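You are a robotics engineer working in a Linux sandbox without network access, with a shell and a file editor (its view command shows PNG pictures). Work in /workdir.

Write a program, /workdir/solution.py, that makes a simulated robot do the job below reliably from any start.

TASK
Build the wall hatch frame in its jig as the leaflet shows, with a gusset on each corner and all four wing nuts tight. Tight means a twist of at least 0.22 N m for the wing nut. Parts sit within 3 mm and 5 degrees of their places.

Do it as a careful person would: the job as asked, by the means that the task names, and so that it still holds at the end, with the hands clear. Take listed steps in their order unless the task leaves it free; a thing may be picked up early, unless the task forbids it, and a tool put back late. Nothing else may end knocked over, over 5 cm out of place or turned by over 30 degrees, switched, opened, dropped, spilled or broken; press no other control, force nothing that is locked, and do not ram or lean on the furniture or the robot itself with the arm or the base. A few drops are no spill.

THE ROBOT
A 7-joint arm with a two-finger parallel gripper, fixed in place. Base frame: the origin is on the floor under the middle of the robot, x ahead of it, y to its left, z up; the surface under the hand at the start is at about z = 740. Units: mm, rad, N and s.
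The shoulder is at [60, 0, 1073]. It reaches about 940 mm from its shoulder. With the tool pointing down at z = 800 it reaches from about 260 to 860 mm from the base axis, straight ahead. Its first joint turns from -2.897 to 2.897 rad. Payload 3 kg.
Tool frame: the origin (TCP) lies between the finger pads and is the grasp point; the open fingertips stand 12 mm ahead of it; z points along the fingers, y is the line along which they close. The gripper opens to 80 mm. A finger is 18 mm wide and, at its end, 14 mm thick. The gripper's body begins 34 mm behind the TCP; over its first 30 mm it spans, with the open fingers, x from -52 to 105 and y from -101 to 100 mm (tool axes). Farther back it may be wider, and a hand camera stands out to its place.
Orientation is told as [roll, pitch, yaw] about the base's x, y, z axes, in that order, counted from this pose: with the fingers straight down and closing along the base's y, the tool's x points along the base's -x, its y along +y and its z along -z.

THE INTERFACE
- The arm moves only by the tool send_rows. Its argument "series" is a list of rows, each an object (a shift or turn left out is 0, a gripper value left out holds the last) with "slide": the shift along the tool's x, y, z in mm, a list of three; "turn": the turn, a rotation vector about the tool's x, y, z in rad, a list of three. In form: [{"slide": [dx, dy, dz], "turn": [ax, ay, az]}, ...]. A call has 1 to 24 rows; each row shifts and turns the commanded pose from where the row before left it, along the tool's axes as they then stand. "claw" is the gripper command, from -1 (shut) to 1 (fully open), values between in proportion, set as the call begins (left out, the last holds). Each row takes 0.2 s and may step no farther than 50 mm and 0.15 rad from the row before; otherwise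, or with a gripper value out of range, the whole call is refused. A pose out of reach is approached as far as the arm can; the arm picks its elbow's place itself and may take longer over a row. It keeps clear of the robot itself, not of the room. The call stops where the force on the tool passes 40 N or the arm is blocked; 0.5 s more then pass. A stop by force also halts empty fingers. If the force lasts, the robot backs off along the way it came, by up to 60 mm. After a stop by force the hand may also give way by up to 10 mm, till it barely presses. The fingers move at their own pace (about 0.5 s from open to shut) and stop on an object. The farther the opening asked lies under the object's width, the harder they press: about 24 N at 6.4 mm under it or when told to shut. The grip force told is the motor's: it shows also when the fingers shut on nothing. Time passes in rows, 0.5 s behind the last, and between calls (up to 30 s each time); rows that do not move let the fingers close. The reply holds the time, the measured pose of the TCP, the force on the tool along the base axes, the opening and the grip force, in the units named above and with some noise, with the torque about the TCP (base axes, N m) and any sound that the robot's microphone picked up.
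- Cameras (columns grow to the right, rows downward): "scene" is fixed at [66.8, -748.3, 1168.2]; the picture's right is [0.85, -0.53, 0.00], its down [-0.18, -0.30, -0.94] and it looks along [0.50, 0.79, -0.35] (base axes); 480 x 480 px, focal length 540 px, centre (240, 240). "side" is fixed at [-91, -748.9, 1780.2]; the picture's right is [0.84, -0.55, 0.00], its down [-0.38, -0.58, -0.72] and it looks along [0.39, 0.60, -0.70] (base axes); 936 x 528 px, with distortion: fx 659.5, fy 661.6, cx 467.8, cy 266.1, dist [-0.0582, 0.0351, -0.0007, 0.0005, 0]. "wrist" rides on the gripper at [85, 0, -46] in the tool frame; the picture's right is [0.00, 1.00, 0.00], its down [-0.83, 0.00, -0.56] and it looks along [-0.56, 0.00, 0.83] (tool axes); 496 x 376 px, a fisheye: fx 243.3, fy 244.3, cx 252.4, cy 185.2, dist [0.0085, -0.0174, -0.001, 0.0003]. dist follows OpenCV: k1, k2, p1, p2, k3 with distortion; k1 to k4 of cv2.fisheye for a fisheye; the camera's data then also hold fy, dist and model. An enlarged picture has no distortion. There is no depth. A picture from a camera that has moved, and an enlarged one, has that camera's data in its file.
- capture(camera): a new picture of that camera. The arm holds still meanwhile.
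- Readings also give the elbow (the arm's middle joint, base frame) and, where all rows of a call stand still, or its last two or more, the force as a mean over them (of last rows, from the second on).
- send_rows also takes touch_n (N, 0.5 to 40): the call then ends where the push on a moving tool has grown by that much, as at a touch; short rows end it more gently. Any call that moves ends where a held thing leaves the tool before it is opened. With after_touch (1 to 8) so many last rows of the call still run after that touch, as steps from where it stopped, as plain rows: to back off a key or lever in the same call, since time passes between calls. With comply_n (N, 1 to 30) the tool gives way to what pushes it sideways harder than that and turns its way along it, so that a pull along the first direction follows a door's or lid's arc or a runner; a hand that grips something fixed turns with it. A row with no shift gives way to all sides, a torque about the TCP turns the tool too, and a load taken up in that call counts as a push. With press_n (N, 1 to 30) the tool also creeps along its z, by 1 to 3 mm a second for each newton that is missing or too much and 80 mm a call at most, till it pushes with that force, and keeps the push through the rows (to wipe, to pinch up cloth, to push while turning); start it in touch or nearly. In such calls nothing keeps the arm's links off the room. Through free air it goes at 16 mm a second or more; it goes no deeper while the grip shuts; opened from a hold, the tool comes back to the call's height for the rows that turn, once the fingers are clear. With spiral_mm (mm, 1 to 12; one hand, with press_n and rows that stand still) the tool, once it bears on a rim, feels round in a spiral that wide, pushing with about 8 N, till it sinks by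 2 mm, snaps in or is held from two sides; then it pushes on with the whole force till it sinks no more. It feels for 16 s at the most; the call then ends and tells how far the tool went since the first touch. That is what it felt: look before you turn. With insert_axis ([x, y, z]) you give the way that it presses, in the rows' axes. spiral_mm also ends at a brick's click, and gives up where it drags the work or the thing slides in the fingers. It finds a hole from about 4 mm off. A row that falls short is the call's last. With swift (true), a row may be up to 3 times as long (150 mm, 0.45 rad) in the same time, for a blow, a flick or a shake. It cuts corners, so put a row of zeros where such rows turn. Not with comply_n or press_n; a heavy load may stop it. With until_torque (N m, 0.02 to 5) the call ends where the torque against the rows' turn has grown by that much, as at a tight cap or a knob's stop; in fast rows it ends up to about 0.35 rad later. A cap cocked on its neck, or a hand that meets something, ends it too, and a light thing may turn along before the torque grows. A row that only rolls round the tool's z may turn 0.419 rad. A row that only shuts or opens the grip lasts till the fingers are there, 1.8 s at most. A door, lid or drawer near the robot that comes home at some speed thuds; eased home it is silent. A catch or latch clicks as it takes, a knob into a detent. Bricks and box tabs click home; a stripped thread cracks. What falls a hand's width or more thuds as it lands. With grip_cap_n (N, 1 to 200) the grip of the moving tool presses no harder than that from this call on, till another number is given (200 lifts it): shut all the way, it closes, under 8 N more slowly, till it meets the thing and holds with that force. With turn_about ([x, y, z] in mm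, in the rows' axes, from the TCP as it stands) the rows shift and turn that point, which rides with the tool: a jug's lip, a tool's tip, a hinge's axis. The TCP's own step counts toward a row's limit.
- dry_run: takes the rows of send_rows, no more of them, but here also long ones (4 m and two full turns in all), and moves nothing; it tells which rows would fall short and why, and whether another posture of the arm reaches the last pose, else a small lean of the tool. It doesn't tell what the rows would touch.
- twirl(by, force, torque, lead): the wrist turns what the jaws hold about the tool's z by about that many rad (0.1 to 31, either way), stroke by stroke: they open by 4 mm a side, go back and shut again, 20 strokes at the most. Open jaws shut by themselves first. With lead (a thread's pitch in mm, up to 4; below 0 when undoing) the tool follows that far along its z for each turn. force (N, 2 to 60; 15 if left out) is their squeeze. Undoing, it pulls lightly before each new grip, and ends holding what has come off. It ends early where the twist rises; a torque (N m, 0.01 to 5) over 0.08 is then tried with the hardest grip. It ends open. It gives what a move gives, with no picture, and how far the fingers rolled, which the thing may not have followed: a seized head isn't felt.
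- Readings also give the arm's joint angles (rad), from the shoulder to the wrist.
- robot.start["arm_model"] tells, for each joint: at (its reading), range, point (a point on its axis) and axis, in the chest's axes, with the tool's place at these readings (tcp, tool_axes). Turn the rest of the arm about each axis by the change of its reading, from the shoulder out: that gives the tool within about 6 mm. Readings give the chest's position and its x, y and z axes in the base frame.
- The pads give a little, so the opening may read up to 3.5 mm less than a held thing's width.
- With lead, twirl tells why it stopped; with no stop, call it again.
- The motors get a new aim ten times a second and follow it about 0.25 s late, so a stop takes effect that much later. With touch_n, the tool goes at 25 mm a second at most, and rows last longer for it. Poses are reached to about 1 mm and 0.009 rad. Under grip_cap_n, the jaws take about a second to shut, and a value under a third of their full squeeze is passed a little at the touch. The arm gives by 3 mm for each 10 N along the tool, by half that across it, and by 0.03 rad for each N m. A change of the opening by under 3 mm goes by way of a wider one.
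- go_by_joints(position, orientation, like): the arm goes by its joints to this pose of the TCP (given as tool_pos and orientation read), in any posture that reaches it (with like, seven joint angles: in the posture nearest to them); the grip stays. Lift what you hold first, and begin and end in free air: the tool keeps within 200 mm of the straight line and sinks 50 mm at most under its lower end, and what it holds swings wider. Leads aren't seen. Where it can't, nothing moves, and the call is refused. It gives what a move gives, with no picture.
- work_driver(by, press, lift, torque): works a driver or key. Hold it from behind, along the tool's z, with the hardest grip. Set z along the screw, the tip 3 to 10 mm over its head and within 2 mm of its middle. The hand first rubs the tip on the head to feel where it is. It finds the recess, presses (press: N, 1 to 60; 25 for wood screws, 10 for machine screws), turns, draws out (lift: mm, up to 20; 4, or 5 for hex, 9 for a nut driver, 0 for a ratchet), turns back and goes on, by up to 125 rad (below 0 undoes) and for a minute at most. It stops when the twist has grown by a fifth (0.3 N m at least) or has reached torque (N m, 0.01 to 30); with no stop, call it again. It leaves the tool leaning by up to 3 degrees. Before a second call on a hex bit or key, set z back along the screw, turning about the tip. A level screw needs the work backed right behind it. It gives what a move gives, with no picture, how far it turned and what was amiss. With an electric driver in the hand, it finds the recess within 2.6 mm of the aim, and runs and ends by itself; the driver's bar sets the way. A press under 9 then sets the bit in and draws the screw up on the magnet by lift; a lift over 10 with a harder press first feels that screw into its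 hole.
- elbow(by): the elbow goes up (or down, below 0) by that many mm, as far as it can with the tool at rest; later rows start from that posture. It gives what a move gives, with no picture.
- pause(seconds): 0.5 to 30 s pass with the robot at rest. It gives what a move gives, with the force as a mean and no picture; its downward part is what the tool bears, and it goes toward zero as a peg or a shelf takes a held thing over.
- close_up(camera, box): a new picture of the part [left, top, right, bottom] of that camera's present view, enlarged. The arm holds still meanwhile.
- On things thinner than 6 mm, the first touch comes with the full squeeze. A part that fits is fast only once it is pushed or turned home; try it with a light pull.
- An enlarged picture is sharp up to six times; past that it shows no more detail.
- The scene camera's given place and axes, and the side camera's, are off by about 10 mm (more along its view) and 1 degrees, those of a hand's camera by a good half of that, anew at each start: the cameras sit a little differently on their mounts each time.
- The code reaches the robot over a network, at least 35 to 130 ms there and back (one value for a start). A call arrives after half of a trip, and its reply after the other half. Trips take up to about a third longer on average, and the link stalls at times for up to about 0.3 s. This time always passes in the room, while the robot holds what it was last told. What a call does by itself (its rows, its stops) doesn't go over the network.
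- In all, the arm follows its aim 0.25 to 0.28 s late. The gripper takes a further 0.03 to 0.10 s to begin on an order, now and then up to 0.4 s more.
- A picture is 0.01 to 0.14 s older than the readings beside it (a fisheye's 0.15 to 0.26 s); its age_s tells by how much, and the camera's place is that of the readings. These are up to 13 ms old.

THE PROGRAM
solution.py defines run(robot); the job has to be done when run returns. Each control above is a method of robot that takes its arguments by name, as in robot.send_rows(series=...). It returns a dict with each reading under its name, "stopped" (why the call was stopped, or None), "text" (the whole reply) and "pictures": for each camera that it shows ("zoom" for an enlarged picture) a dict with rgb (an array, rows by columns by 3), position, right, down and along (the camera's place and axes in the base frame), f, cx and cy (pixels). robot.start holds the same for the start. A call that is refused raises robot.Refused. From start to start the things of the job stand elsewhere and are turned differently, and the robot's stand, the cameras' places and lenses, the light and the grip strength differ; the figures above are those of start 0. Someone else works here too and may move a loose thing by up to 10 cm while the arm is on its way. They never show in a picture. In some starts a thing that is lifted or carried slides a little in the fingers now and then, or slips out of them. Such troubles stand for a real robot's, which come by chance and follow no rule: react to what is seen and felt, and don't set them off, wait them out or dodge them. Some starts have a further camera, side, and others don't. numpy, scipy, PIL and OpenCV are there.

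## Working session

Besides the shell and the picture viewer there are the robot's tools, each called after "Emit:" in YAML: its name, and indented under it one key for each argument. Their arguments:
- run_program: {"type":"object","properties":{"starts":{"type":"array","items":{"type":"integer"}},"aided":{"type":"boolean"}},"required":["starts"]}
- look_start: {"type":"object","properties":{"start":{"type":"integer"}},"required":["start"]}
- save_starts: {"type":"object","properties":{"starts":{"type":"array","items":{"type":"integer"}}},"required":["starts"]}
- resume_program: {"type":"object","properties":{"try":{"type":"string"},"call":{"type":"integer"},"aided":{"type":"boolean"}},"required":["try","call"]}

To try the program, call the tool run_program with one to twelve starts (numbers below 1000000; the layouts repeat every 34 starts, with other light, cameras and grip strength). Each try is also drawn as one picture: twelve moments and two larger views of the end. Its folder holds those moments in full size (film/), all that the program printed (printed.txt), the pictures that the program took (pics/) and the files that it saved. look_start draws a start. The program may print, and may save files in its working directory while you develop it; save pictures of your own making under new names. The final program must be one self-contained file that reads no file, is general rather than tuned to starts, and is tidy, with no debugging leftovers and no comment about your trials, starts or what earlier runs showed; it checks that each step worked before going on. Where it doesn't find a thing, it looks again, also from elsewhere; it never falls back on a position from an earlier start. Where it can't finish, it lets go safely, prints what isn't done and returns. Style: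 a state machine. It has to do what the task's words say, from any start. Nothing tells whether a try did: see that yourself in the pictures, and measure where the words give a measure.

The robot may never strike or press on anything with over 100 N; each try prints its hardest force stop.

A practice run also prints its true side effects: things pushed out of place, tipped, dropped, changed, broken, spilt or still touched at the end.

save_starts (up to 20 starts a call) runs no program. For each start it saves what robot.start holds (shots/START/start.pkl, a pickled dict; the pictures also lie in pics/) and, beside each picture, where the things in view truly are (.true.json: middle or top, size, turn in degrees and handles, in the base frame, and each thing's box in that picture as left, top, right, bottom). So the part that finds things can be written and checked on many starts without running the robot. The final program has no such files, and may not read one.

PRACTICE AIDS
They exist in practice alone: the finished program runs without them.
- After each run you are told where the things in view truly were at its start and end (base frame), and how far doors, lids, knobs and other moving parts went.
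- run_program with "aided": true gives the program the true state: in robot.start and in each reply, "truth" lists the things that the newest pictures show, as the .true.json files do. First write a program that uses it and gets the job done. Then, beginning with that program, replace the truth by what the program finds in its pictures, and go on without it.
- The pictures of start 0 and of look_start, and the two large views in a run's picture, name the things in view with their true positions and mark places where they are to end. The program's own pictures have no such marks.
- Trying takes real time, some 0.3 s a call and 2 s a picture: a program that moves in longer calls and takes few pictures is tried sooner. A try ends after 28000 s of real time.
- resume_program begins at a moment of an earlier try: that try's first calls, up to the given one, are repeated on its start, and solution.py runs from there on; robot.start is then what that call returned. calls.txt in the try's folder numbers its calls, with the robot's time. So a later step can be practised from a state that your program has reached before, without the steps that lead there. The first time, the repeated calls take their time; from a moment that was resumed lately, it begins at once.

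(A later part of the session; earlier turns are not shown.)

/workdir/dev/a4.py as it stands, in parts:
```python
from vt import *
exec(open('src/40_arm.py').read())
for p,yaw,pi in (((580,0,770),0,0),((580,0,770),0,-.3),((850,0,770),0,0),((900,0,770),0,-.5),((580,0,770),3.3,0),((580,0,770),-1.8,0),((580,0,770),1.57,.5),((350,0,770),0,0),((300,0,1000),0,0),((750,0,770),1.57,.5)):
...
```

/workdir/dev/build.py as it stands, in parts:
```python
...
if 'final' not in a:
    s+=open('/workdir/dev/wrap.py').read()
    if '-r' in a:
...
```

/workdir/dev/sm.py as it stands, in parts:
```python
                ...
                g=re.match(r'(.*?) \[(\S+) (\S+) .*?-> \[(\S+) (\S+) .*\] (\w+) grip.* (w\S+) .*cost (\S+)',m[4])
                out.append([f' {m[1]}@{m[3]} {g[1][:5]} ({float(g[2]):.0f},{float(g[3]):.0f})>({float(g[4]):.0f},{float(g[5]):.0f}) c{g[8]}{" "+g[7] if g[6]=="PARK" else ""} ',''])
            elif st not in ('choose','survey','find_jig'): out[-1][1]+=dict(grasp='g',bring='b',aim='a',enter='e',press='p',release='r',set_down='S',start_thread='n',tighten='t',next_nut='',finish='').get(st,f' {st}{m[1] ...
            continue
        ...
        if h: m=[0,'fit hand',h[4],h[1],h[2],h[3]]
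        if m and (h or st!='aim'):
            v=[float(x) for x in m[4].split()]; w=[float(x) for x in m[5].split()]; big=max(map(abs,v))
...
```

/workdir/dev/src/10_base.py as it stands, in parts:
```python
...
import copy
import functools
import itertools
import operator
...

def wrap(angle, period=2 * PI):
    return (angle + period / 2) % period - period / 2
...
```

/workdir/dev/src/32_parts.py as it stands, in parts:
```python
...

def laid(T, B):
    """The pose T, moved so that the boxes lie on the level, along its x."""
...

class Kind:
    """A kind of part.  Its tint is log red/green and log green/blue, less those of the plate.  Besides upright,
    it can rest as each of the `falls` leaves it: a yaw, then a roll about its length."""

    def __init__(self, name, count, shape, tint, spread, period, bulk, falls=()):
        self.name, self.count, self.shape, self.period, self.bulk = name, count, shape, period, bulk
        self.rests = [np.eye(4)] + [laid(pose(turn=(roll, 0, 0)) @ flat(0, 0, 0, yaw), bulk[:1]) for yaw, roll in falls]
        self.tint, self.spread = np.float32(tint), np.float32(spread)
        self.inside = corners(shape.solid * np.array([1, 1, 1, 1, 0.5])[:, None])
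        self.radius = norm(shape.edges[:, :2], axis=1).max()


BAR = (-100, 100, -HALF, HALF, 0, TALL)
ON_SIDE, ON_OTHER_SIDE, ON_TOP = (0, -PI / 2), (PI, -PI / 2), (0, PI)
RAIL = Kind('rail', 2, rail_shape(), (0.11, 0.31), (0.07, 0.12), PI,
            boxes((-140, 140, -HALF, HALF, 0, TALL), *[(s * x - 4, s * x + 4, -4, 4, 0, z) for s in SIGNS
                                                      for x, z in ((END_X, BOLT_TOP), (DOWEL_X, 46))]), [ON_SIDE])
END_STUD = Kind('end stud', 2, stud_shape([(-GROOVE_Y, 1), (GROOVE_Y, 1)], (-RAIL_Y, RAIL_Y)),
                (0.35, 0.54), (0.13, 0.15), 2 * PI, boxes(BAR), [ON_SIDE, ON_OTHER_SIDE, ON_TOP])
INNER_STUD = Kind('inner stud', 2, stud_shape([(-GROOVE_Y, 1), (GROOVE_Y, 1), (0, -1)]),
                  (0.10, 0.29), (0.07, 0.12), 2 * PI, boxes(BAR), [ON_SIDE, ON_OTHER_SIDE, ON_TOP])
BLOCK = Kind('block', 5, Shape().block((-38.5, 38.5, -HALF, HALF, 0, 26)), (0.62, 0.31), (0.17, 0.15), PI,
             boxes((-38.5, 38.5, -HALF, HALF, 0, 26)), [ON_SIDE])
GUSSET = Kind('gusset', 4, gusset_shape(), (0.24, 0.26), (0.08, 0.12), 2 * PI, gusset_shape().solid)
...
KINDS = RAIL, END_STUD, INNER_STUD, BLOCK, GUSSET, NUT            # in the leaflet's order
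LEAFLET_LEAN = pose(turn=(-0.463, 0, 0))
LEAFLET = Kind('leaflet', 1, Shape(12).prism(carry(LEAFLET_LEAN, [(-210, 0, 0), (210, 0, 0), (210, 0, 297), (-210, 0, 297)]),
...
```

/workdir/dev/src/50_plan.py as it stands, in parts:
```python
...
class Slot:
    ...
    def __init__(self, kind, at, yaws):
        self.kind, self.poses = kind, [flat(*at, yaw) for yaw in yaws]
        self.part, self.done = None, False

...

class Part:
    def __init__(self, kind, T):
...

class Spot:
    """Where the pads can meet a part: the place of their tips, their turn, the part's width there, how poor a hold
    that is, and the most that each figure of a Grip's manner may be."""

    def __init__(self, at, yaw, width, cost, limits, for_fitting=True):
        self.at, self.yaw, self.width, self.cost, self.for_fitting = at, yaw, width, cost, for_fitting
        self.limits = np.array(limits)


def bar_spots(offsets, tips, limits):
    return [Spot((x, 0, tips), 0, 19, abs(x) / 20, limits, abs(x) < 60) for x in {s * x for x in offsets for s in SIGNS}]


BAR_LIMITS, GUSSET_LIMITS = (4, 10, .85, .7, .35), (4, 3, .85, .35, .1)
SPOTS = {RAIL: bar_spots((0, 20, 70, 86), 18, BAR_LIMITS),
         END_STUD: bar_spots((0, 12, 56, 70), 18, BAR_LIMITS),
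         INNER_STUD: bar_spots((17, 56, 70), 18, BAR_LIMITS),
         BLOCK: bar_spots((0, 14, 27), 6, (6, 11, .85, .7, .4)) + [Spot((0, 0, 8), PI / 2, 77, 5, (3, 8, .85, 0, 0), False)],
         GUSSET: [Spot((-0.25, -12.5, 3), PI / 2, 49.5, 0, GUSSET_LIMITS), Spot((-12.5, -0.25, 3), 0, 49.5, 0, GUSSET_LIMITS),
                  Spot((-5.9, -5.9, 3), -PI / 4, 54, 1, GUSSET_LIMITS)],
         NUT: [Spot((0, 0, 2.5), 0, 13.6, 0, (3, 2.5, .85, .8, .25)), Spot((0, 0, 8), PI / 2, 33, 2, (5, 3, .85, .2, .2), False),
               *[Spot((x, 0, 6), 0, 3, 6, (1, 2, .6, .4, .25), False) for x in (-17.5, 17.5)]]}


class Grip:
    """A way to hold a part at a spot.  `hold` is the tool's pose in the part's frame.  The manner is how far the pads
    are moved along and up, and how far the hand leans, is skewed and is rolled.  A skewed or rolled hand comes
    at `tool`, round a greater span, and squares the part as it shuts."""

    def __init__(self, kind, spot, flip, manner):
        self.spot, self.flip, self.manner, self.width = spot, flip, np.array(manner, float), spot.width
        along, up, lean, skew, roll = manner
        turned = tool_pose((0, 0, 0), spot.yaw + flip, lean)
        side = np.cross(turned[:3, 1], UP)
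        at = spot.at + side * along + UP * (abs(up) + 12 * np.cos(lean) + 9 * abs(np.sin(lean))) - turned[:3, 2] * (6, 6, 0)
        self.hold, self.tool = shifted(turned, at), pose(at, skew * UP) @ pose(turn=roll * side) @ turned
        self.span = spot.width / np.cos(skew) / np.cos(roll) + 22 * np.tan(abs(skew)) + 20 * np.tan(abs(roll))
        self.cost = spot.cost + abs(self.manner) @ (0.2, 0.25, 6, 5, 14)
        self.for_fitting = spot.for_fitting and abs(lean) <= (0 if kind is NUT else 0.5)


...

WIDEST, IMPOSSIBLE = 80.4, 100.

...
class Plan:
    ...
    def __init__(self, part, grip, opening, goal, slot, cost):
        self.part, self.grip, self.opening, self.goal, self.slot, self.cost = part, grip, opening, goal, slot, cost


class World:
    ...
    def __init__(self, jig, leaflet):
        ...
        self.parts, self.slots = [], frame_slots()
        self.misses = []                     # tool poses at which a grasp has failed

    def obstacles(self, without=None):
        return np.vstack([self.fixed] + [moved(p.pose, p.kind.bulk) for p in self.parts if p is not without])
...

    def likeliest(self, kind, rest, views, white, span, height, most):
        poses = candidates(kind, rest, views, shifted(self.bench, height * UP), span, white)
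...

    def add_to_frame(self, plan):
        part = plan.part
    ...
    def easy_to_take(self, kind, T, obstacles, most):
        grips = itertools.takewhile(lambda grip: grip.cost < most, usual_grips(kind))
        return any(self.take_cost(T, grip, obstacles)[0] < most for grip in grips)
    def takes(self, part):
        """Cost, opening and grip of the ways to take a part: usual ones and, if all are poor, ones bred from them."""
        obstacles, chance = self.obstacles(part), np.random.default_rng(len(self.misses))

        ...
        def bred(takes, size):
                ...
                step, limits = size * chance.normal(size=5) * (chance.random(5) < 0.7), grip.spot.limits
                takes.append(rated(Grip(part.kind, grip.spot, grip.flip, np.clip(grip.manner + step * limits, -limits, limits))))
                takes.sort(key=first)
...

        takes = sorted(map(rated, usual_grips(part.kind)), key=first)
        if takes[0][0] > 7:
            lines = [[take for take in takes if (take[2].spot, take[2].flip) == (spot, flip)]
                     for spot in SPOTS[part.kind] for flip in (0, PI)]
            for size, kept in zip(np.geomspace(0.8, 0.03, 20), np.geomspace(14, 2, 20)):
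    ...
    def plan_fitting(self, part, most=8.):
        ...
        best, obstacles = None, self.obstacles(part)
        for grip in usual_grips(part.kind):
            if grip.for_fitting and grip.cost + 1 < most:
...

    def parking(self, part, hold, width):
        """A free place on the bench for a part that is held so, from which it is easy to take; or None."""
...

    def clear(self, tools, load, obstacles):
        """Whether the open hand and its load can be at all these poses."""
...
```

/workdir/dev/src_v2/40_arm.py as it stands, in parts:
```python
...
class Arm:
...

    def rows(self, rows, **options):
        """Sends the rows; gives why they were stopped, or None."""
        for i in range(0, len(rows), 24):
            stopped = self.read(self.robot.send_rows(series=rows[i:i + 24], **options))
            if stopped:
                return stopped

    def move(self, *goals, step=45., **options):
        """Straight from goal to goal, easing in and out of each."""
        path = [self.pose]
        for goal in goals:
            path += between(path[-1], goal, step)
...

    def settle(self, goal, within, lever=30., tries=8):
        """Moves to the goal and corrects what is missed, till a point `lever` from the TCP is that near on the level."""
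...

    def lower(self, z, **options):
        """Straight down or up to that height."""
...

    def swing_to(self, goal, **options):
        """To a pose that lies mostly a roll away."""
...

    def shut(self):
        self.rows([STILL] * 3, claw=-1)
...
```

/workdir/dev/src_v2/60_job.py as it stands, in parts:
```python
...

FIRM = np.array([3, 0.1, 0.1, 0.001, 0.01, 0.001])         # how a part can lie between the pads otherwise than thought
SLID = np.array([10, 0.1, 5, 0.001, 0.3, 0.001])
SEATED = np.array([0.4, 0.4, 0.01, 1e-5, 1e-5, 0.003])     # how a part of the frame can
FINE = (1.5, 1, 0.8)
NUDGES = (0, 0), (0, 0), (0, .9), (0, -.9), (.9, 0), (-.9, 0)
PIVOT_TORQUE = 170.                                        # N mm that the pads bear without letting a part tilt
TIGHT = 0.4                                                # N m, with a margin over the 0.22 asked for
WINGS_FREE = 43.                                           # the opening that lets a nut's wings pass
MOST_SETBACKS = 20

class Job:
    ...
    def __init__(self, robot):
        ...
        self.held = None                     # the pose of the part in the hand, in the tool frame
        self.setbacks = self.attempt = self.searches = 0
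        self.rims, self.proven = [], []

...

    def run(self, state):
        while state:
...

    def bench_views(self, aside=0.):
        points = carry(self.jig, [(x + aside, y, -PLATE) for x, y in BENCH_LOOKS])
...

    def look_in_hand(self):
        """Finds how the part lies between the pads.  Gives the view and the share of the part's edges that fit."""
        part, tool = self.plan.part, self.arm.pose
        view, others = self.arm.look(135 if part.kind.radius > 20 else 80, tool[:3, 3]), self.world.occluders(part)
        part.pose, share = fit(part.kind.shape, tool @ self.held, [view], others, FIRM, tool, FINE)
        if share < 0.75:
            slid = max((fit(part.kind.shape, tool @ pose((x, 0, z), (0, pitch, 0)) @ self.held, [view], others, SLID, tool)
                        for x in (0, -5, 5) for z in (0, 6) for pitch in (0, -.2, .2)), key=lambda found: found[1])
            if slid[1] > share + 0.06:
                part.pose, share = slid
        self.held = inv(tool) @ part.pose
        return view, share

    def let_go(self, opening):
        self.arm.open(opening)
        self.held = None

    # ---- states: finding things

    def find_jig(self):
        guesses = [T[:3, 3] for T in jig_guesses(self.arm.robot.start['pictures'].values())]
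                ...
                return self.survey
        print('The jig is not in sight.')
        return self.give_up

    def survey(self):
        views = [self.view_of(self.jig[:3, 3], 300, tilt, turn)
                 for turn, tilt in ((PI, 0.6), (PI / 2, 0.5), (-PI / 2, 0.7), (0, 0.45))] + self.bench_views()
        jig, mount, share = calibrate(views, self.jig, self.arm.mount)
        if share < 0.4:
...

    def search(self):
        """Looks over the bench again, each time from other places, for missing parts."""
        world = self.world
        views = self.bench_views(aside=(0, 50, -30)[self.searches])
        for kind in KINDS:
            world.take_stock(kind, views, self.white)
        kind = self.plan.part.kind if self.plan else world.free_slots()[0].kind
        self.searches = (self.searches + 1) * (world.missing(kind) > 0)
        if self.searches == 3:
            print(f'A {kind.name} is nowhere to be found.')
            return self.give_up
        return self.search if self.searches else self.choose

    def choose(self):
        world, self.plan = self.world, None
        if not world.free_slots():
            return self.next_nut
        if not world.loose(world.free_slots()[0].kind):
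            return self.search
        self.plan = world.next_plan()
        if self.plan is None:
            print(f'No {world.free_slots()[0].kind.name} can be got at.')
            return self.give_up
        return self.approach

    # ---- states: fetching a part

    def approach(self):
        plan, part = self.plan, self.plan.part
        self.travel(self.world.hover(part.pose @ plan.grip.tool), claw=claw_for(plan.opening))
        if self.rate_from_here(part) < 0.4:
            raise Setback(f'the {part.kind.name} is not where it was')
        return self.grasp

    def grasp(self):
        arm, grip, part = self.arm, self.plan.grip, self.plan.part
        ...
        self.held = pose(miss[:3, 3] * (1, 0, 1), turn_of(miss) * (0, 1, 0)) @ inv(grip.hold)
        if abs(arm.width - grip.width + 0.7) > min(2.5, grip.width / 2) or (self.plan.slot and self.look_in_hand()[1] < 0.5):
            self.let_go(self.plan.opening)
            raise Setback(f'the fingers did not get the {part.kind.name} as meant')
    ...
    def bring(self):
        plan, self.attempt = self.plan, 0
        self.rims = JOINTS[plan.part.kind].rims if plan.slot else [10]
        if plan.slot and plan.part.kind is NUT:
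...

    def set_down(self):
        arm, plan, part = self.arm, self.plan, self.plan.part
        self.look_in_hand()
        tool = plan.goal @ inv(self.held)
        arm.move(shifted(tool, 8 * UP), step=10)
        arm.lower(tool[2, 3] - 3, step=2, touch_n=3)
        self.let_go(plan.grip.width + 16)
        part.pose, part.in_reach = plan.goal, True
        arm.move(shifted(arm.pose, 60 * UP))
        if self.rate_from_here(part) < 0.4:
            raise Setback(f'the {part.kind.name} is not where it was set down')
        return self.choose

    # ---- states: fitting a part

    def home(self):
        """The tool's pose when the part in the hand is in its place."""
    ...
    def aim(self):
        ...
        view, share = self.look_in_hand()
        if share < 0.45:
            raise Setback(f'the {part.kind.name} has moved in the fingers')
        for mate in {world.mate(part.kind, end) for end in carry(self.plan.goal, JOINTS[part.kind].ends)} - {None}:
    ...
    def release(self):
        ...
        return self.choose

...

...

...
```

View /workdir/dev/m.png

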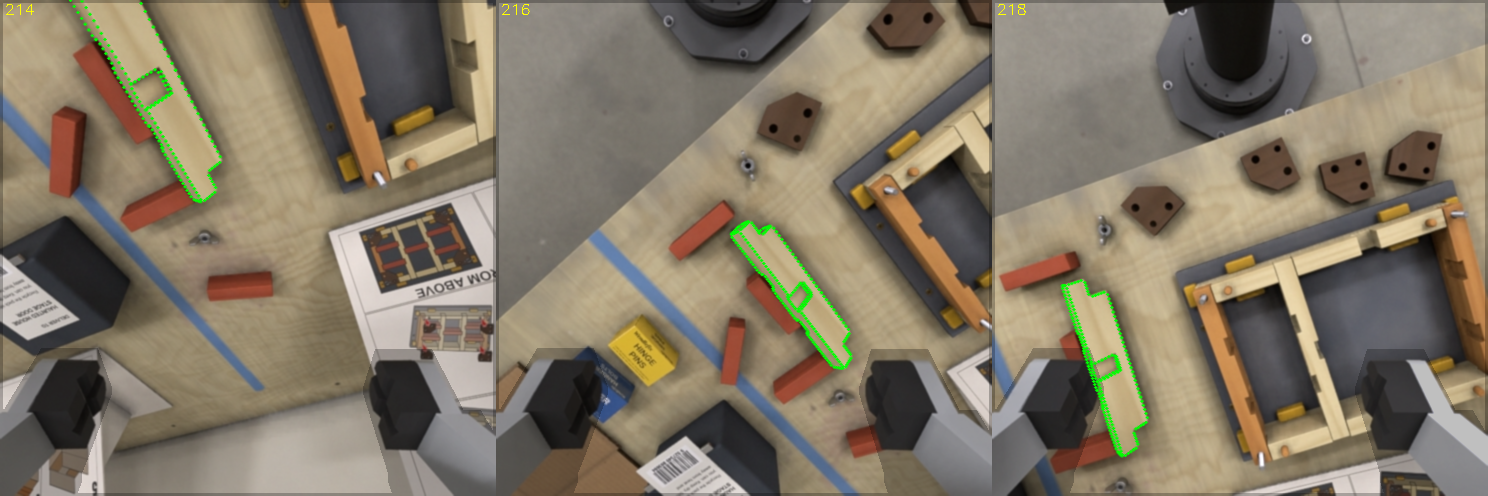

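```bash
cd /workdir/dev; export OMP_NUM_THREADS=1 OPENBLAS_NUM_THREADS=1
python3 - <<'E'
from ed import *
# ---- base
sub('10_base.py','''def wrap(angle''','''def roll_of(T):
    return np.arctan2(T[2, 1], T[2, 2])


def wrap(angle''')
# ---- parts
between('32_parts.py','def laid(','BAR = ','''class Kind:
    """A kind of part.  Its tint is log red/green and log green/blue, less those of the plate.  The first box
    of its bulk is its body; `falls` are the rolls about its length at which it can lie toppled."""

    def __init__(self, name, count, shape, tint, spread, period, bulk, falls=()):
        self.name, self.count, self.shape, self.period, self.bulk, self.falls = name, count, shape, period, bulk, falls
        self.tint, self.spread = np.float32(tint), np.float32(spread)
        self.inside = corners(shape.solid * np.array([1, 1, 1, 1, 0.5])[:, None])
        self.radius = norm(shape.edges[:, :2], axis=1).max()
        self.body = corners(bulk[:1])

    def rest(self, roll):
        """Its pose when it lies on the level along x, rolled so far, with its underside turned toward -y."""
        T = pose(turn=(-abs(roll), 0, 0)) @ flat(0, 0, 0, PI * (roll > 0))
        P = carry(T, self.body)
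        return shifted(T, (0, -P[:, 1].mean(), -P[:, 2].min())) if roll else np.eye(4)

    def section(self, rest):
        """The width and height of its body at such a rest."""
        return np.ptp(carry(rest, self.body), axis=0)[1:]


''')
sub('32_parts.py','''ON_SIDE, ON_OTHER_SIDE, ON_TOP = (0, -PI / 2), (PI, -PI / 2), (0, PI)
''','''ON_SIDE, ON_OTHER_SIDE, ON_TOP = -PI / 2, PI / 2, PI
''')
# ---- arm
between('40_arm.py','    def rows(','    def move(','''    def rows(self, rows, **options):
        """Sends the rows; gives why they were stopped, or None."""
        for i in range(0, len(rows), 24):
            try:
                stopped = self.read(self.robot.send_rows(series=rows[i:i + 24], **options))
            except self.robot.Refused as refusal:
                raise Setback(f'a move was refused: {refusal}') from None
            if stopped:
                return stopped

''')
between('40_arm.py','    def settle(','    def lower(','''    def settle(self, goal, within, lever=30., tries=9):
        """Moves toward the goal till a point `lever` from the TCP is that near on the level."""
        for attempt in range(tries):
            miss, turn = (goal - self.pose)[:3, 3], turn_of(goal @ inv(self.pose))
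            if norm(miss[:2]) + lever * abs(turn[2]) < within * (1 + attempt / tries) and abs(miss[2]) < 1 and norm(turn) < 0.015:
                break
            share = 0.7 if attempt else 1
            self.move(pose(self.pose[:3, 3] + share * miss, share * turn) @ shifted(self.pose, -self.pose[:3, 3]), step=20)

''')
between('40_arm.py','    def swing_to(','    def shut(','')
# ---- plan
between('50_plan.py','class Part:','WIDEST, IMPOSSIBLE','''class Spot:
    """Where the pads can meet a part at that rest: the place of their tips, their turn, the part's width there, how
    poor a hold that is, the most that each figure of a Grip's manner may be, and the most lean for fitting."""

    def __init__(self, at, yaw, width, cost, limits, fitting_lean=-1., rest=np.eye(4)):
        self.at, self.yaw, self.width, self.cost, self.fitting_lean, self.rest = at, yaw, width, cost, fitting_lean, rest
        self.limits = np.array(limits)


def bar_spots(offsets, tips, limits):
    return [Spot((x, 0, tips), 0, 19, abs(x) / 20, limits, 0.5 if abs(x) < 60 else -1)
            for x in {s * x for x in offsets for s in SIGNS}]


BAR_LIMITS, GUSSET_LIMITS = (4, 10, .85, .7, .35), (4, 3, .85, .35, .3)
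SPOTS = {RAIL: bar_spots((0, 20, 70, 86), 18, BAR_LIMITS),
         END_STUD: bar_spots((0, 12, 56, 70), 18, BAR_LIMITS),
         INNER_STUD: bar_spots((17, 56, 70), 18, BAR_LIMITS),
         BLOCK: bar_spots((0, 14, 27), 6, (6, 11, .85, .7, .4)) + [Spot((0, 0, 8), PI / 2, 77, 5, (3, 8, .85, 0, 0))],
         GUSSET: [Spot((-0.25, -12.5, 3), PI / 2, 49.5, 0, GUSSET_LIMITS, 0.5),
                  Spot((-12.5, -0.25, 3), 0, 49.5, 0, GUSSET_LIMITS, 0.5),
                  Spot((-5.9, -5.9, 3), -PI / 4, 54, 1, GUSSET_LIMITS, 0.5)],
         NUT: [Spot((0, 0, 2.5), 0, 13.6, 0, (3, 2.5, .85, .8, .25), 0), Spot((0, 0, 8), PI / 2, 33, 2, (5, 3, .85, .2, .2)),
               *[Spot((x, 0, 6), 0, 3, 6, (1, 2, .6, .4, .25)) for x in (-17.5, 17.5)]]}


class Part:
    def __init__(self, kind, T):
        self.kind, self.pose = kind, T
        self.slot = self.meant = None
        self.in_reach = False                # known to stay so as the frame grows

    def toppled(self):
        return bool(self.kind.falls) and abs(roll_of(self.pose)) > 0.3

    def rest(self):
        return self.kind.rest(roll_of(self.pose) * self.toppled())

    def spots(self):
        """A toppled part is taken from above across whatever it shows to the pads."""
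        if not self.toppled():
            return SPOTS[self.kind]
        width, height = self.kind.section(self.rest())
        if self.kind is NUT:
            return [Spot((0, 7, 1.5), PI / 2, 33, 0, (3, 2, .5, .3, .3), rest=self.rest())]
        return [Spot((spot.at[0], 0, max(height / 2 - 9, 3)), 0, width, spot.cost, spot.limits * (1, .6, 1, .7, 1), rest=self.rest())
                for spot in SPOTS[self.kind] if spot.yaw == 0]


class Grip:
    """A way to hold a part at a spot.  `hold` is the tool's pose in the part's frame.  The manner is how far the pads
    are moved along and up, and how far the hand leans, is skewed and is rolled.  A skewed or rolled hand comes
    at `tool`, round a greater span, and squares the part as it shuts."""

    def __init__(self, spot, flip, manner):
        self.spot, self.flip, self.manner, self.width = spot, flip, np.array(manner, float), spot.width
        along, up, lean, skew, roll = manner
        turned = tool_pose((0, 0, 0), spot.yaw + flip, lean)
        side = np.cross(turned[:3, 1], UP)
        at = spot.at + side * along + UP * (abs(up) + 12 * np.cos(lean) + 9 * abs(np.sin(lean))) - turned[:3, 2] * (6, 6, 0)
        self.hold = inv(spot.rest) @ shifted(turned, at)
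        self.tool = inv(spot.rest) @ pose(at, skew * UP) @ pose(turn=roll * side) @ turned
        self.span = spot.width / np.cos(skew) / np.cos(roll) + 22 * np.tan(abs(skew)) + 20 * np.tan(abs(roll))
        self.cost = spot.cost + abs(self.manner) @ (0.2, 0.25, 6, 5, 14)
        self.for_fitting = abs(lean) <= spot.fitting_lean


def grips_at(spots):
    manners = [np.array([0, up, lean, skew, 0]) for up in (0, 6) for lean in (0, .25, -.25, .5, -.5, .75, -.75)
               for skew in (0, .3, -.3, .6, -.6)]
    return sorted((Grip(spot, flip, manner) for spot in spots for flip in (0, PI) for manner in manners
                   if (abs(manner) <= spot.limits).all()), key=lambda grip: grip.cost)


USUAL_GRIPS = {kind: grips_at(spots) for kind, spots in SPOTS.items()}


class Tipping:
    """A way to roll a lying part a quarter turn over its edge: one fingertip presses on it just inside that edge,
    and follows the arc.  The tool's poses and the part's new pose are in the part's frame."""

    def __init__(self, kind, rest, x, flip):
        width, height = kind.section(rest)
        edge = pose((x, -width / 2, 0))
        tips = [carry(edge @ pose(turn=(t, 0, 0)), (0, 3, height - 1.2)) for t in np.linspace(0, 1.4, 12)]
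        self.arc = [inv(rest) @ tool_pose(tip + (0, WIDEST / 2, 12), flip) for tip in tips]
        self.tool, self.clear_of_it = self.arc[0], inv(rest) @ shifted(rest @ self.arc[-1], (0, -4, 2))
        self.result = inv(rest) @ edge @ pose(turn=(PI / 2, 0, 0)) @ inv(edge) @ rest


''')
sub('50_plan.py','usual_grips(kind))','USUAL_GRIPS[kind])')
sub('50_plan.py','Grip(part.kind, grip.spot,','Grip(grip.spot,')
sub('50_plan.py','''        takes = sorted(map(rated, usual_grips(part.kind)), key=first)''','''        spots = part.spots()
        takes = sorted(map(rated, grips_at(spots)), key=first)''')
sub('50_plan.py','for spot in SPOTS[part.kind] for flip in (0, PI)]','for spot in spots for flip in (0, PI)]')
sub('50_plan.py','for grip in usual_grips(part.kind):','for grip in USUAL_GRIPS[part.kind]:')
sub('50_plan.py','''        self.part, self.done = None, False''','''        self.part = None''')
sub('50_plan.py','''self.goal, self.slot, self.cost = part, grip, opening, goal, slot, cost
''','''self.goal, self.slot, self.cost = part, grip, opening, goal, slot, cost
        self.origin = part.pose
''')
between('50_plan.py','    def likeliest(','    def add_to_frame','''    def likeliest(self, kind, rest, views, white, height, most):
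        poses = candidates(kind, rest, views, shifted(self.bench, height * UP), BENCH_SPAN, white)
        return list(islice((T for T in poses if self.room(kind, T) > -9), most))

    def take_stock(self, kind, views, white):
        """Adds the parts of the kind that stand upright on the bench."""
        found = [rate(kind, T, views, self.occluders(), white)
                 for T in self.likeliest(kind, np.eye(4), views, white, 0, kind.count + 5)]
        for T, merit in sorted(found, key=second, reverse=True):
            if merit > 0.3 and self.missing(kind) and self.room(kind, T) > -2.5:
                self.parts.append(Part(kind, T))

    def find_stray(self, kind, views, white):
        """Adds a missing part that may lie in any way and on anything.  Tells whether there was one."""
        others, middle = self.occluders(), kind.inside.mean(0)
        views = [view.without([(JIG, self.jig)] + [(p.kind.shape, p.pose) for p in self.parts]) for view in views]

        def rated(T):
            T, merit = rate(kind, T, views, others, white, freedom=ANY_WAY, reaches=(6, 4, 2.5, 1.2))
            return T, merit / (1 + (self.room(kind, T) / 7) ** 4)

        def jolted(T):
            turn = self.chance.normal(size=3) * (0.5, 6 / kind.radius, 3 / kind.radius)
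            return T @ pose(middle + self.chance.normal(size=3) * (kind.radius / 12, 3, 3), turn) @ pose(-middle)

        found = [rated(T) for roll in (0, *kind.falls) for height in (0, 12, 28, 50)
                 for T in self.likeliest(kind, kind.rest(roll), views, white, height, 3)]
        for kept in 20, 12, 8, 5, 3, 2:
            found = [max([best] + [rated(jolted(best[0])) for _ in range(8)], key=second)
                     for best in sorted(found, key=second, reverse=True)[:kept]]
        T, merit = max(found, key=second, default=(None, 0))
        if merit < 0.42:
            return False
        if kind in (BLOCK, GUSSET) and T[2, 2] < -0.7:
            T = T @ TURNED_OVER[kind]
        part, settled = Part(kind, T), self.settled(kind, T)
        if settled is not None and not part.toppled():
            part.pose = settled
        self.parts.append(part)
        return True

    def settled(self, kind, T):
        """The pose close to T at which the part lies flat on the bench or the plate, or None."""
        rest = kind.rest(np.round(roll_of(T) / (PI / 2)) * PI / 2)
        body = carry(T, kind.body)
        for level in self.bench[2, 3], self.jig[2, 3]:
            U = flat(0, 0, level, yaw_of(T @ inv(rest))) @ rest
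            U = shifted(U, (body - carry(U, kind.body)).mean(0) * (1, 1, 0))
            if abs(body - carry(U, kind.body)).max() < 5:
                return U

''')
sub('50_plan.py','''        self.misses = []                     # tool poses at which a grasp has failed
''','''        self.misses = []                     # tool poses at which a grasp has failed
        self.chance = np.random.default_rng(0)
''')
sub('50_plan.py','''obstacles, chance = self.obstacles(part), np.random.default_rng(len(self.misses))''','''obstacles, chance = self.obstacles(part), self.chance''')
sub('32_parts.py','''LEAFLET_LEAN =''','''TURNED_OVER = {BLOCK: pose(26 * UP, (PI, 0, 0)), GUSSET: pose(GUSSET_THICK * UP, PI * unit(np.array([1, 1, 0])))}     # look the same
LEAFLET_LEAN =''')
between('50_plan.py','    def parking(','    def clear(','''    def tipping(self, kind, T, obstacles):
        """Cost and way of the easiest tipping of a part that lies flat at T."""
        ways = [Tipping(kind, kind.rest(roll_of(T)), x * kind.radius, flip) for x in (0, -.2, .2) for flip in (0, PI)]
        return min(((max(pose_cost(T @ tool, WIDEST - 8, obstacles, [4])[0] for tool in (way.tool, way.clear_of_it))
                     + IMPOSSIBLE * (gap(moved(shifted(T @ way.result, 6 * UP), kind.bulk), obstacles) < 3) + 0.1 * i, way)
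                    for i, way in enumerate(ways[:2] if kind is NUT else ways)), key=first)

    def plan_tipping(self, part):
        T = self.settled(part.kind, part.pose)
        if T is not None:
            cost, way = self.tipping(part.kind, T, self.obstacles(part))
            if cost < IMPOSSIBLE:
                return Plan(part, way, WIDEST, T @ way.result, None, cost)

    def parking(self, part, rest, hold, width):
        """A free place for a part that is held so, where it is easy to take or to tip up; or None."""
        kind, now, later = part.kind, self.obstacles(part), self.obstacles_later(part)
        things = np.vstack([now, later])
        tops = corners(things)[:, 2].reshape(-1, 8).max(1) - self.bench[2, 3]
        lying = kind.rest(np.copysign(PI / 2, roll_of(rest))) if rest[2, 2] < 1 else None
        x, y, _ = carry(inv(self.bench), part.pose[:3, 3])
        places = [*itertools.product(range(-330, 331, 30), range(-200, 131, 30), [0], np.arange(8) * PI / 4),
                  *itertools.product([0], (-20, 0, 20), [PLATE], (0, PI))]
        places.sort(key=lambda place: np.hypot(place[0] - x, place[1] - y))
        for room, place in itertools.product((25, 10), places):
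            frame = self.bench @ flat(*place)
            bulk = moved(frame @ rest, kind.bulk)
            if (gap(bulk, things[tops > place[2] + 1]) > room and carry(inv(self.bench), corners(bulk))[:, 1].min() > FRONT_EDGE + 25
                    and pose_cost(frame @ rest @ hold, width, now, [6])[0] < 3
                    and (self.easy_to_take(kind, frame, later, 1.2) if lying is None else
                         self.tipping(kind, frame @ lying, now)[0] < 3)):
                return frame @ rest

    def plan_parking(self, part):
        for cost, opening, grip in self.takes(part)[:3]:
            goal = self.parking(part, grip.spot.rest, grip.hold, grip.width)
            if goal is not None:
                return Plan(part, grip, opening, goal, None, cost)

    def plans(self):
        """What might be done next, the most pressing first: right what has toppled; fetch out what the growing
        frame would shut in; fit a part of the kind whose turn it is; move it, or a neighbour, to a better place."""
        kind = self.free_slots()[0].kind
        for part in filter(Part.toppled, self.loose()):
            yield self.plan_tipping(part) or self.plan_parking(part)
        upright = [part for part in self.loose() if not part.toppled()]
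        for part in upright:
            part.in_reach = part.in_reach or self.easy_to_take(part.kind, part.pose, self.obstacles_later(part), 7)
            if not part.in_reach and gap(moved(part.pose, part.kind.bulk), moved(self.jig, JIG.solid), 100) < 100:
                yield self.plan_parking(part)
        yield min(filter(None, (self.plan_fitting(part) for part in upright if part.kind is kind)),
                  key=lambda plan: plan.cost, default=None)
        near = [(min(gap(moved(p.pose, p.kind.bulk), moved(q.pose, q.kind.bulk), 60) for q in self.loose(kind)), p) for p in upright]
        yield from (self.plan_parking(part) for apart, part in sorted(near, key=first) if apart < 60)

''')
sub('10_base.py','import functools\n','')
# ---- job
sub('60_job.py','''FIRM = np.array([3, 0.1, 0.1, 0.001, 0.01, 0.001]) ''','''FIRM = np.array([3, 0.7, 0.1, 0.001, 0.01, 0.001]) ''')
sub('60_job.py','''FINE = (1.5''','''RISEN = np.array([1, 1, 3, 0.02, 0.03, 0.02])
FINE = (1.5''')
sub('60_job.py','''NUDGES = (0, 0), (0, 0), (0, .9), (0, -.9), (.9, 0), (-.9, 0)''','''NUDGES = (0, 0), (0, 0), (0, .9), (0, -.9), (1.3, 0), (-1.3, 0)''')
between('60_job.py','        self.rims, self.proven','    def run(','''        self.rims, self.proven, self.risen = [], [], []
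        self.inspected = RAIL                # the kind of part whose turn it was at the last inspection

    def step(self, state):
        try:
            return state()
        except Setback as setback:
            print(f'{state.__name__}: {setback}')
            self.setbacks += 1
            return self.recover if self.setbacks < MOST_SETBACKS + 3 else self.stop

''')
sub('60_job.py','''    def bench_views(''','''    def jig_views(self):
        return [self.view_of(self.jig[:3, 3], 300, tilt, turn) for turn, tilt in ((PI, 0.6), (PI / 2, 0.5), (-PI / 2, 0.7), (0, 0.45))]

    def bench_views(''')
between('60_job.py','    def look_in_hand(','    def let_go(','''    def look_in_hand(self):
        """Finds how the part lies between the pads.  Gives the view and the share of the part's edges that fit.
        The pads centre the part: if it seems to lie to one side, the camera does."""
        arm, part, tool = self.arm, self.plan.part, self.arm.pose
        view, others = arm.look(135 if part.kind.radius > 20 else 80, tool[:3, 3]), self.world.occluders(part)
        T, share = fit(part.kind.shape, tool @ self.held, [view], others, FIRM, tool, FINE)
        centring = pose((0, (self.held - inv(tool) @ T)[1, 3], 0))
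        self.held = centring @ inv(tool) @ T
        if share > 0.75:
            arm.mount = centring @ arm.mount
            view.set_mount(arm.mount)
        else:
            slid = max((fit(part.kind.shape, tool @ pose((x, 0, z), (0, pitch, 0)) @ self.held, [view], others, SLID, tool)
                        for x in (0, -5, 5) for z in (0, 6) for pitch in (0, -.2, .2)), key=second)
            if slid[1] > share + 0.08:
                self.held, share = inv(tool) @ slid[0], slid[1]
        part.pose = tool @ self.held
        return view, share

''')
sub('60_job.py','''        views = [self.view_of(self.jig[:3, 3], 300, tilt, turn)
                 for turn, tilt in ((PI, 0.6), (PI / 2, 0.5), (-PI / 2, 0.7), (0, 0.45))] + self.bench_views()
''','''        views = self.jig_views() + self.bench_views()
''')
sub('60_job.py','''        print('The jig is not in sight.')
        return self.give_up''','''        print('The jig is not in sight.')
        return self.stop''')
between('60_job.py','    def search(','    # ---- states: fetching','''    def search(self):
        """Looks over the bench again, each time from other places, for what has moved or is missing."""
        world = self.world
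        views = self.bench_views(aside=(0, 50, -30)[self.searches])
        for part in world.loose():
            part.pose, merit = rate(part.kind, part.pose, views, world.occluders(part), self.white)
            if merit < 0.4:
                world.parts.remove(part)
        for kind in KINDS:
            while world.missing(kind) and world.find_stray(kind, views, self.white):
                pass
        self.searches = (self.searches + 1) * any(map(world.missing, KINDS)) % 3
        if self.searches:
            return self.search
        return self.choose if not world.free_slots() or world.loose(world.free_slots()[0].kind) else self.finish

    def choose(self):
        world, self.plan = self.world, None
        kind = world.free_slots()[0].kind if world.free_slots() else None
        if self.setbacks >= MOST_SETBACKS:
            return self.finish
        if kind is not self.inspected:
            self.inspected = kind
            return self.inspect
        if kind is None:
            return self.next_nut
        if not world.loose(kind):
            return self.search
        self.plan = next(filter(None, world.plans()), None)
        if self.plan is None:
            print(f'No {kind.name} can be got at.')
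            return self.finish
        return self.approach

''')
sub('60_job.py','''        return self.grasp

''','''        return self.tip_up if isinstance(plan.grip, Tipping) else self.grasp

    def tip_up(self):
        arm, way, part = self.arm, self.plan.grip, self.plan.part
        T = self.world.settled(part.kind, part.pose)
        over = shifted(T @ way.tool, 8 * UP)
        if arm.move(over, step=10, touch_n=4):
            raise Setback(f'the hand touched something on its way down to the {part.kind.name}')
        arm.settle(over, 0.7)
        arm.lower(over[2, 3] - 9, step=2, touch_n=2.5)
        arm.move(*[T @ tool for tool in (*way.arc, way.clear_of_it)])
        arm.move(shifted(arm.pose, 60 * UP), step=15)
        self.world.parts.remove(part)
        raise Setback(f'the {part.kind.name} had toppled and is tipped up')

''')
sub('60_job.py','''        if abs(arm.width - grip.width + 0.7) > min(2.5, grip.width / 2) or (self.plan.slot and self.look_in_hand()[1] < 0.5):
''','''        leeway = 0.6 * grip.width if part.toppled() else min(2.5, grip.width / 2)
        if abs(arm.width - grip.width + 0.7) > leeway or (self.plan.slot and self.look_in_hand()[1] < 0.42):
''')
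between('60_job.py','    def set_down(','    # ---- states: fitting','''    def set_down(self):
        arm, plan, part = self.arm, self.plan, self.plan.part
        if not part.toppled():
            self.look_in_hand()
        tool = plan.goal @ inv(self.held)
        arm.move(shifted(tool, 10 * UP), step=10, touch_n=3)
        arm.lower(tool[2, 3] - 10, step=2, touch_n=3)
        self.let_go(plan.grip.width + 16)
        part.pose, part.in_reach = plan.goal, not part.toppled()
        arm.move(shifted(arm.pose, 60 * UP))
        if part.toppled() or self.rate_from_here(part) < 0.4:
            self.world.parts.remove(part)
            return self.search
        return self.choose

''')
sub('60_job.py','''self.rims = JOINTS[plan.part.kind].rims if plan.slot else [10]''','''self.rims = JOINTS[plan.part.kind].rims if plan.slot else [14]''')
sub('60_job.py','''        if share < 0.45:
            raise Setback(f'the {part.kind.name} has moved''','''        if share < 0.42:
            raise Setback(f'the {part.kind.name} has moved''')
sub('60_job.py','''        self.rate_from_here(part, reaches=(2, *FINE))
        return self.choose

''','''        return self.choose if self.rate_from_here(part, reaches=(2, *FINE)) > 0.4 else self.inspect

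    def inspect(self):
        """Looks the frame over from four sides, for parts that stand proud or are gone."""
        world, views = self.world, self.jig_views()
        self.plan, self.risen = None, []
        for part in [part for part in world.parts if part.slot]:
            T, merit = rate(part.kind, part.pose, views, world.occluders(part), self.white, freedom=RISEN, reaches=(3, 2, *FINE))
            if merit < 0.2:
                part.slot.part = None
                world.parts.remove(part)
                raise Setback(f'one {part.kind.name} is not in its place')
            if part.kind is not NUT and (carry(T, part.kind.body) - carry(part.meant, part.kind.body))[:, 2].max() > 2:
                self.risen.append(part)
        return self.push_home

    def push_home(self):
        """Pushes the parts that stand proud down with the shut fingers."""
        if not self.risen:
            return self.choose
        part = self.risen.pop(0)
        top = carry(part.pose, (0, 0, part.kind.body[:, 2].max()))
        for end in {tuple(end) for end in carry(part.pose, PUSH_POINTS[part.kind])}:
            tool = tool_pose((*end[:2], top[2] + 12), bearing(end))
            self.travel(shifted(tool, 10 * UP), claw=-1)
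            self.arm.lower(tool[2, 3] - 4, step=2, touch_n=8)
            self.arm.lower(tool[2, 3] + 10)
        return self.push_home

''')
sub('60_job.py','''WINGS_FREE = 43. ''','''PUSH_POINTS = {RAIL: [(-70, 0, 0), (70, 0, 0)], END_STUD: [(-30, 0, 0), (30, 0, 0)], INNER_STUD: [(-75, 0, 0), (75, 0, 0)],
               BLOCK: [(-15, 0, 0), (15, 0, 0)], GUSSET: [(3, 3, 0)]}
WINGS_FREE = 43. ''')
sub('60_job.py','usual_grips(NUT)[0]','USUAL_GRIPS[NUT][0]')
between('60_job.py','        for _ in range(22):','    def next_nut(','''        for _ in range(20):
            start = self.stroke_start(nut, wrist_yaw(arm.pose))
            arm.roll(wrist_yaw(arm.pose) - wrist_yaw(start), claw=claw_for(WINGS_FREE))
            arm.settle(start, 0.8, 0)
            if arm.roll(wrist_yaw(arm.pose) - end, claw=-1, until_torque=0.2):
                while arm.torque[2] < TIGHT and wrist_yaw(arm.pose) > end - 0.3:
                    arm.roll(0.12)
            if arm.torque[2] >= TIGHT:
                break
        else:
            print('One wing nut does not get tight.')
        arm.open(WINGS_FREE)
        arm.move(shifted(arm.pose, 30 * UP))
        view, at = self.look_at(nut), self.world.seat(NUT, nut.meant)[:3, 3]
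        nut.pose, _ = max((fit(NUT.shape, flat(*at, wrist_yaw(arm.pose) + lag), [view], reaches=FINE) for lag in (0, .2, .4, .6)),
                          key=second)
        return self.choose

''')
between('60_job.py','    def recover(','def stroke_end','''    def recover(self):
        """Puts down what the hand still holds; else looks for the part again."""
        plan, world = self.plan, self.world
        if world is None:
            return self.find_jig
        if self.arm.loaded:
            goal = world.parking(plan.part, plan.grip.spot.rest, inv(self.held), plan.grip.width)
            plan.slot, plan.goal = None, plan.origin if goal is None else goal
            return self.bring
        self.held = None
        if plan and plan.part in world.loose():
            world.parts.remove(plan.part)
        return self.search

    def finish(self):
        self.view_of(self.jig[:3, 3], 330, 0.4)
        return self.stop

    def stop(self):
        """Lets go of whatever is still held, low over what is under it, and tells what is not done."""
        if self.arm.loaded:
            self.arm.loaded = False
            self.arm.lower(TABLE_Z + 14, step=5, touch_n=3)
            self.arm.open(self.arm.width + 16)
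            self.arm.move(shifted(self.arm.pose, 100 * UP))
        for kind in KINDS:
            left = len(self.world.free_slots(kind)) if self.world else kind.count
            if left:
                print(f'Not done: {left} x {kind.name}.')


''')
E
python3 - <<'E'
s=open('/workdir/dev/wrap.py').read()
s=s.replace("'survey', 'take_stock', 'look_in_hand')","'survey', 'take_stock', 'look_in_hand', 'rated', 'search')")
s=s.replace("""_print = print
""","""_fs = World.find_stray
def _fs2(s, kind, views, white):
    ok = _fs(s, kind, views, white)
    if ok:
        p = s.parts[-1]; L = inv(s.jig) @ p.pose; _FITS.extend((v.n, kind.name, p.pose) for v in views)
        log(f'   stray {kind.name} {_r(carry(L, kind.body.mean(0)))} yaw {yaw_of(L):.2f} pitch {-np.arcsin(L[2,0]):.2f} roll {roll_of(L):.2f} merit {rate(kind, p.pose, views, s.occluders(p), white)[1]:.2f} flat {s.settled(kind, p.pose) is not None} views {views[0].n}-{views[-1].n}')
    else: log(f'   stray {kind.name} none')
    return ok
World.find_stray = _fs2
DROP = None
_rows = Arm.rows
def _rows2(s, rows, **k):
    j = _JOB[0]
    if DROP and s.loaded and sys._getframe(3).f_code.co_name == 'bring':
        at = DROP(j)
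        if at:
            at = min(at, len(rows) - 4); w = s.width; log(f'   INJECTED drop at row {at}')
            _rows(s, rows[:at], **k); s.loaded = False
            _rows(s, rows[at:at + 2], claw=claw_for(w + 5)); s.loaded = True
            return _rows(s, [STILL] * 4, claw=-1)
    return _rows(s, rows, **k)
Arm.rows = _rows2
_print = print
""")
s=s.replace("""{"fit" if p.slot else "PARK"} grip {_r(p.grip.hold[:3,3])} w{p.grip.width} {_r(p.grip.manner,2)} open""","""{"fit" if p.slot else "TIP" if isinstance(p.grip, Tipping) else "PARK"} grip {_r(p.grip.tool[:3,3])} w{getattr(p.grip, "width", 0):.0f} {_r(getattr(p.grip, "manner", 0),2)} open""")
open('/workdir/dev/wrap.py','w').write(s)
s=open('/workdir/dev/sm.py').read()
s=s.replace("next_nut='',finish=''","next_nut='',finish='',stop='',inspect='',push_home='',tip_up='T'").replace('if g[6]=="PARK" else ""','if g[6]!="fit" else ""')
s=s.replace("        if re.match(r'  \\d+  press_n'","        if l.startswith('   stray') or 'INJECTED' in l: out[-1][1]+=' {'+re.sub(r' views.*','',l.strip())+'} '\n        if re.match(r'  \\d+  press_n'")
s=s.replace("if m and (h or st!='aim'):","if m and (h or st not in ('aim','inspect')):")
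open('/workdir/dev/sm.py','w').write(s)
E
python3 build.py && python3 chk.py; cat a8.py | head -40
```

```text
undefined set()
attrs set()
unused {'persistent_id', 'persistent_load', '_PIC'}
from rv import *
L=pickle.load(open('layouts.pkl','rb'))
def desc(g):
    return f'w{g.width:.0f}'+(f'x{g.hold[0,3]:.0f}' if abs(g.hold[0,3])>15 else '')+''.join(f'{c}{v:.2f}'.replace('0.','.') for c,v in zip('LSR',g.manner[2:]) if abs(v)>.02)
def play(W):
    txt=''; at=W.jig@tool_pose((0,0,300),PI/2); ok=True
    for it in range(40):
        if not W.free_slots(): break
        p=W.next_plan()
        if p is None:
            kind=W.free_slots()[0].kind; part=W.loose(kind)[0]; l=inv(W.bench)@part.pose; slot=W.free_slots(kind)[0]; ok=False
            txt+=f" XXX{kind.name[:3]}({l[0,3]:.0f},{l[1,3]:.0f},{np.degrees(yaw_of(l)):.0f},r{norm(part.pose[:2,3]-[60,0]):.0f},{len(W.takes(part))})"
            part.pose=W.jig@slot.poses[0]; part.slot=slot; slot.part=part; continue
        part=p.part; l=inv(W.bench)@part.pose; g=inv(W.bench)@p.goal; tool=part.pose@p.grip.tool
        if p.slot is None: txt+=f' P{part.kind.name[:3]}({l[0,3]:.0f},{l[1,3]:.0f})>({g[0,3]:.0f},{g[1,3]:.0f}){p.cost:.1f}{desc(p.grip)}'
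        elif p.cost>6: txt+=f' {part.kind.name[:3]}{p.cost:.1f}{desc(p.grip)}'
        if W.route(at,W.hover(tool),boxes(),None) is None: txt+=' !toH'
        if W.route(tool,shifted(p.goal@p.grip.hold,UP*20),moved(inv(p.grip.hold),part.kind.bulk),part) is None: txt+=' !carry'
        at=shifted(p.goal@p.grip.hold,UP*60); part.pose=p.goal; part.in_reach=True
        if p.slot: part.slot=p.slot; p.slot.part=part
    return ok,txt
def world(s):
    d=L[s]; W=World(d['jig'],d['leaflet']); W.parts=[Part(KINDS[k],T) for k,T in d['parts']]; return W
if __name__=='__main__':
    for s in ([int(a) for a in sys.argv[1:]] or L):
        t=time.time(); print(s,play(world(s))[1],f'[{time.time()-t:.0f}s]',flush=True)
```

```bash
cd /workdir/dev; export OMP_NUM_THREADS=1 OPENBLAS_NUM_THREADS=1
python3 - <<'E'
from ed import *
sub('60_job.py','''        raise Setback(f'the {part.kind.name} had toppled and is tipped up')
''','''        return self.search
''')
sub('60_job.py','MOST_SETBACKS = 20','MOST_SETBACKS, MOST_PLANS = 25, 80')
sub('60_job.py','MOST_SETBACKS + 3','MOST_SETBACKS')
sub('60_job.py','''        if self.setbacks >= MOST_SETBACKS:
            return self.finish
''','''        self.plans_made += 1
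        if self.plans_made > MOST_PLANS:
            return self.finish
''')
sub('60_job.py','self.setbacks = self.attempt = self.searches = 0','self.setbacks = self.plans_made = self.attempt = self.searches = 0')
sub('60_job.py','GUSSET: [(3, 3, 0)]','GUSSET: [(5, 5, 0)]')
sub('60_job.py','for end in {tuple(end) for end in carry(part.pose, PUSH_POINTS[part.kind])}:','for end in carry(part.pose, PUSH_POINTS[part.kind]):')
E
sed -i 's/p=W.next_plan()/p=next(filter(None,W.plans()),None)/' a8.py
cat > c4.py <<'E'
from rv import *
from a8 import desc
R=Run('022_start6'); j=R.job(55); w=j.world; w.chance=np.random.default_rng(0)
V=[R.view(n) for n in R.views if 170<n<=186]
for part in w.loose():
    part.pose,m=rate(part.kind,part.pose,V,w.occluders(part),j.white); print(part.kind.name,round(m,2),end='; ')
t=time.time(); print(w.find_stray(INNER_STUD,V,j.white),time.time()-t)
p=w.parts[-1]; print(p.toppled(),roll_of(p.pose),w.settled(p.kind,p.pose))
t=time.time(); pl=next(filter(None,w.plans())); print(pl.part.kind.name,desc(pl.grip),pl.grip.manner,pl.cost,pl.opening,(inv(w.bench)@pl.goal),time.time()-t)
print(inv(w.bench)@p.pose@pl.grip.tool)
p.pose=pl.goal@inv(p.rest())@p.kind.rest(np.copysign(PI/2,roll_of(p.pose)))
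pl=next(filter(None,w.plans())); print(type(pl.grip),pl.cost,inv(w.bench)@pl.goal)
for T in pl.grip.arc[::3]+[pl.grip.clear_of_it]: print((inv(w.bench)@p.pose@T)[:3,3],tool_angles(inv(w.bench)@p.pose@T))
E
python3 c4.py; python3 a8.py 0 4 7 2>&1 | tail
```

```text
block 0.87; block 0.81; block 0.56; block 0.57; block 0.7; gusset 0.8; gusset 0.68; gusset 0.72; gusset 0.64; wing nut 0.71; wing nut 0.73; wing nut 0.58; wing nut 0.53; True 57.11241674423218
True -0.8491198015139049 None
inner stud w41x-56 [0. 0. 0. 0. 0.] 2.8 57.07880867912084 [[   0.      -0.661   -0.751 -225.737]
 [   1.       0.       0.     -50.   ]
 [   0.      -0.751    0.661    7.132]
 [   0.       0.       0.       1.   ]] 0.6934382915496826
[[ -0.057  -0.998   0.    267.434]
 [ -0.998   0.057   0.008   8.63 ]
 [ -0.008  -0.     -1.     21.968]
 [  0.      0.      0.      1.   ]]
<class 'rv.Tipping'> 1.4 [[  -0.    -1.    -0.  -211.5]
 [   1.     0.    -0.   -50. ]
 [   0.    -0.     1.    -0. ]
 [   0.     0.     0.     1. ]]
[-264.2   -29.91   29.8 ] [1.571 0.    0.   ]
[-257.352  -29.91    29.636] [1.571 0.    0.   ]
[-251.057  -29.91    26.932] [1.571 0.    0.   ]
[-246.224  -29.91    22.078] [1.571 0.    0.   ]
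[-240.169  -29.91    19.982] [1.571 0.    0.   ]
0  end6.8w19x-57L-.25 Pwin(168,-216)>(210,-80)2.3w14L.25 Pwin(-404,-67)>(-330,-80)3.5w33L-.25 [2s]
4  inn7.6w19x57L-.25 blo6.2w19x15L.25S.60 Pblo(392,93)>(330,40)8.5w19x-31L.60S-.70 [10s]
7  blo6.6w19L.50S-.30 gus6.4w50L-.25S-.30 win6.1w14S.30 Pwin(468,-34)>(330,-20)13.6w3x-18L-.30S-.40 Pwin(-68,-237)>(-210,-170)2.3w14L.25 [6s]
```

```bash
cd /workdir/dev; cat > x1.py <<'E'
def TEST(job):
    job.world.chance = np.random.default_rng(0); job.risen = []; job.inspected = INNER_STUD; job.plans_made = 0; job.plan = None
    job.run(job.search)
E
python3 build.py -r 022_start6 55 -x x1.py -s "(name=='approach' and job.plan.part.kind is BLOCK) or job.plans_made>7"
```

```text
resume 022_start6 call 170 search
```

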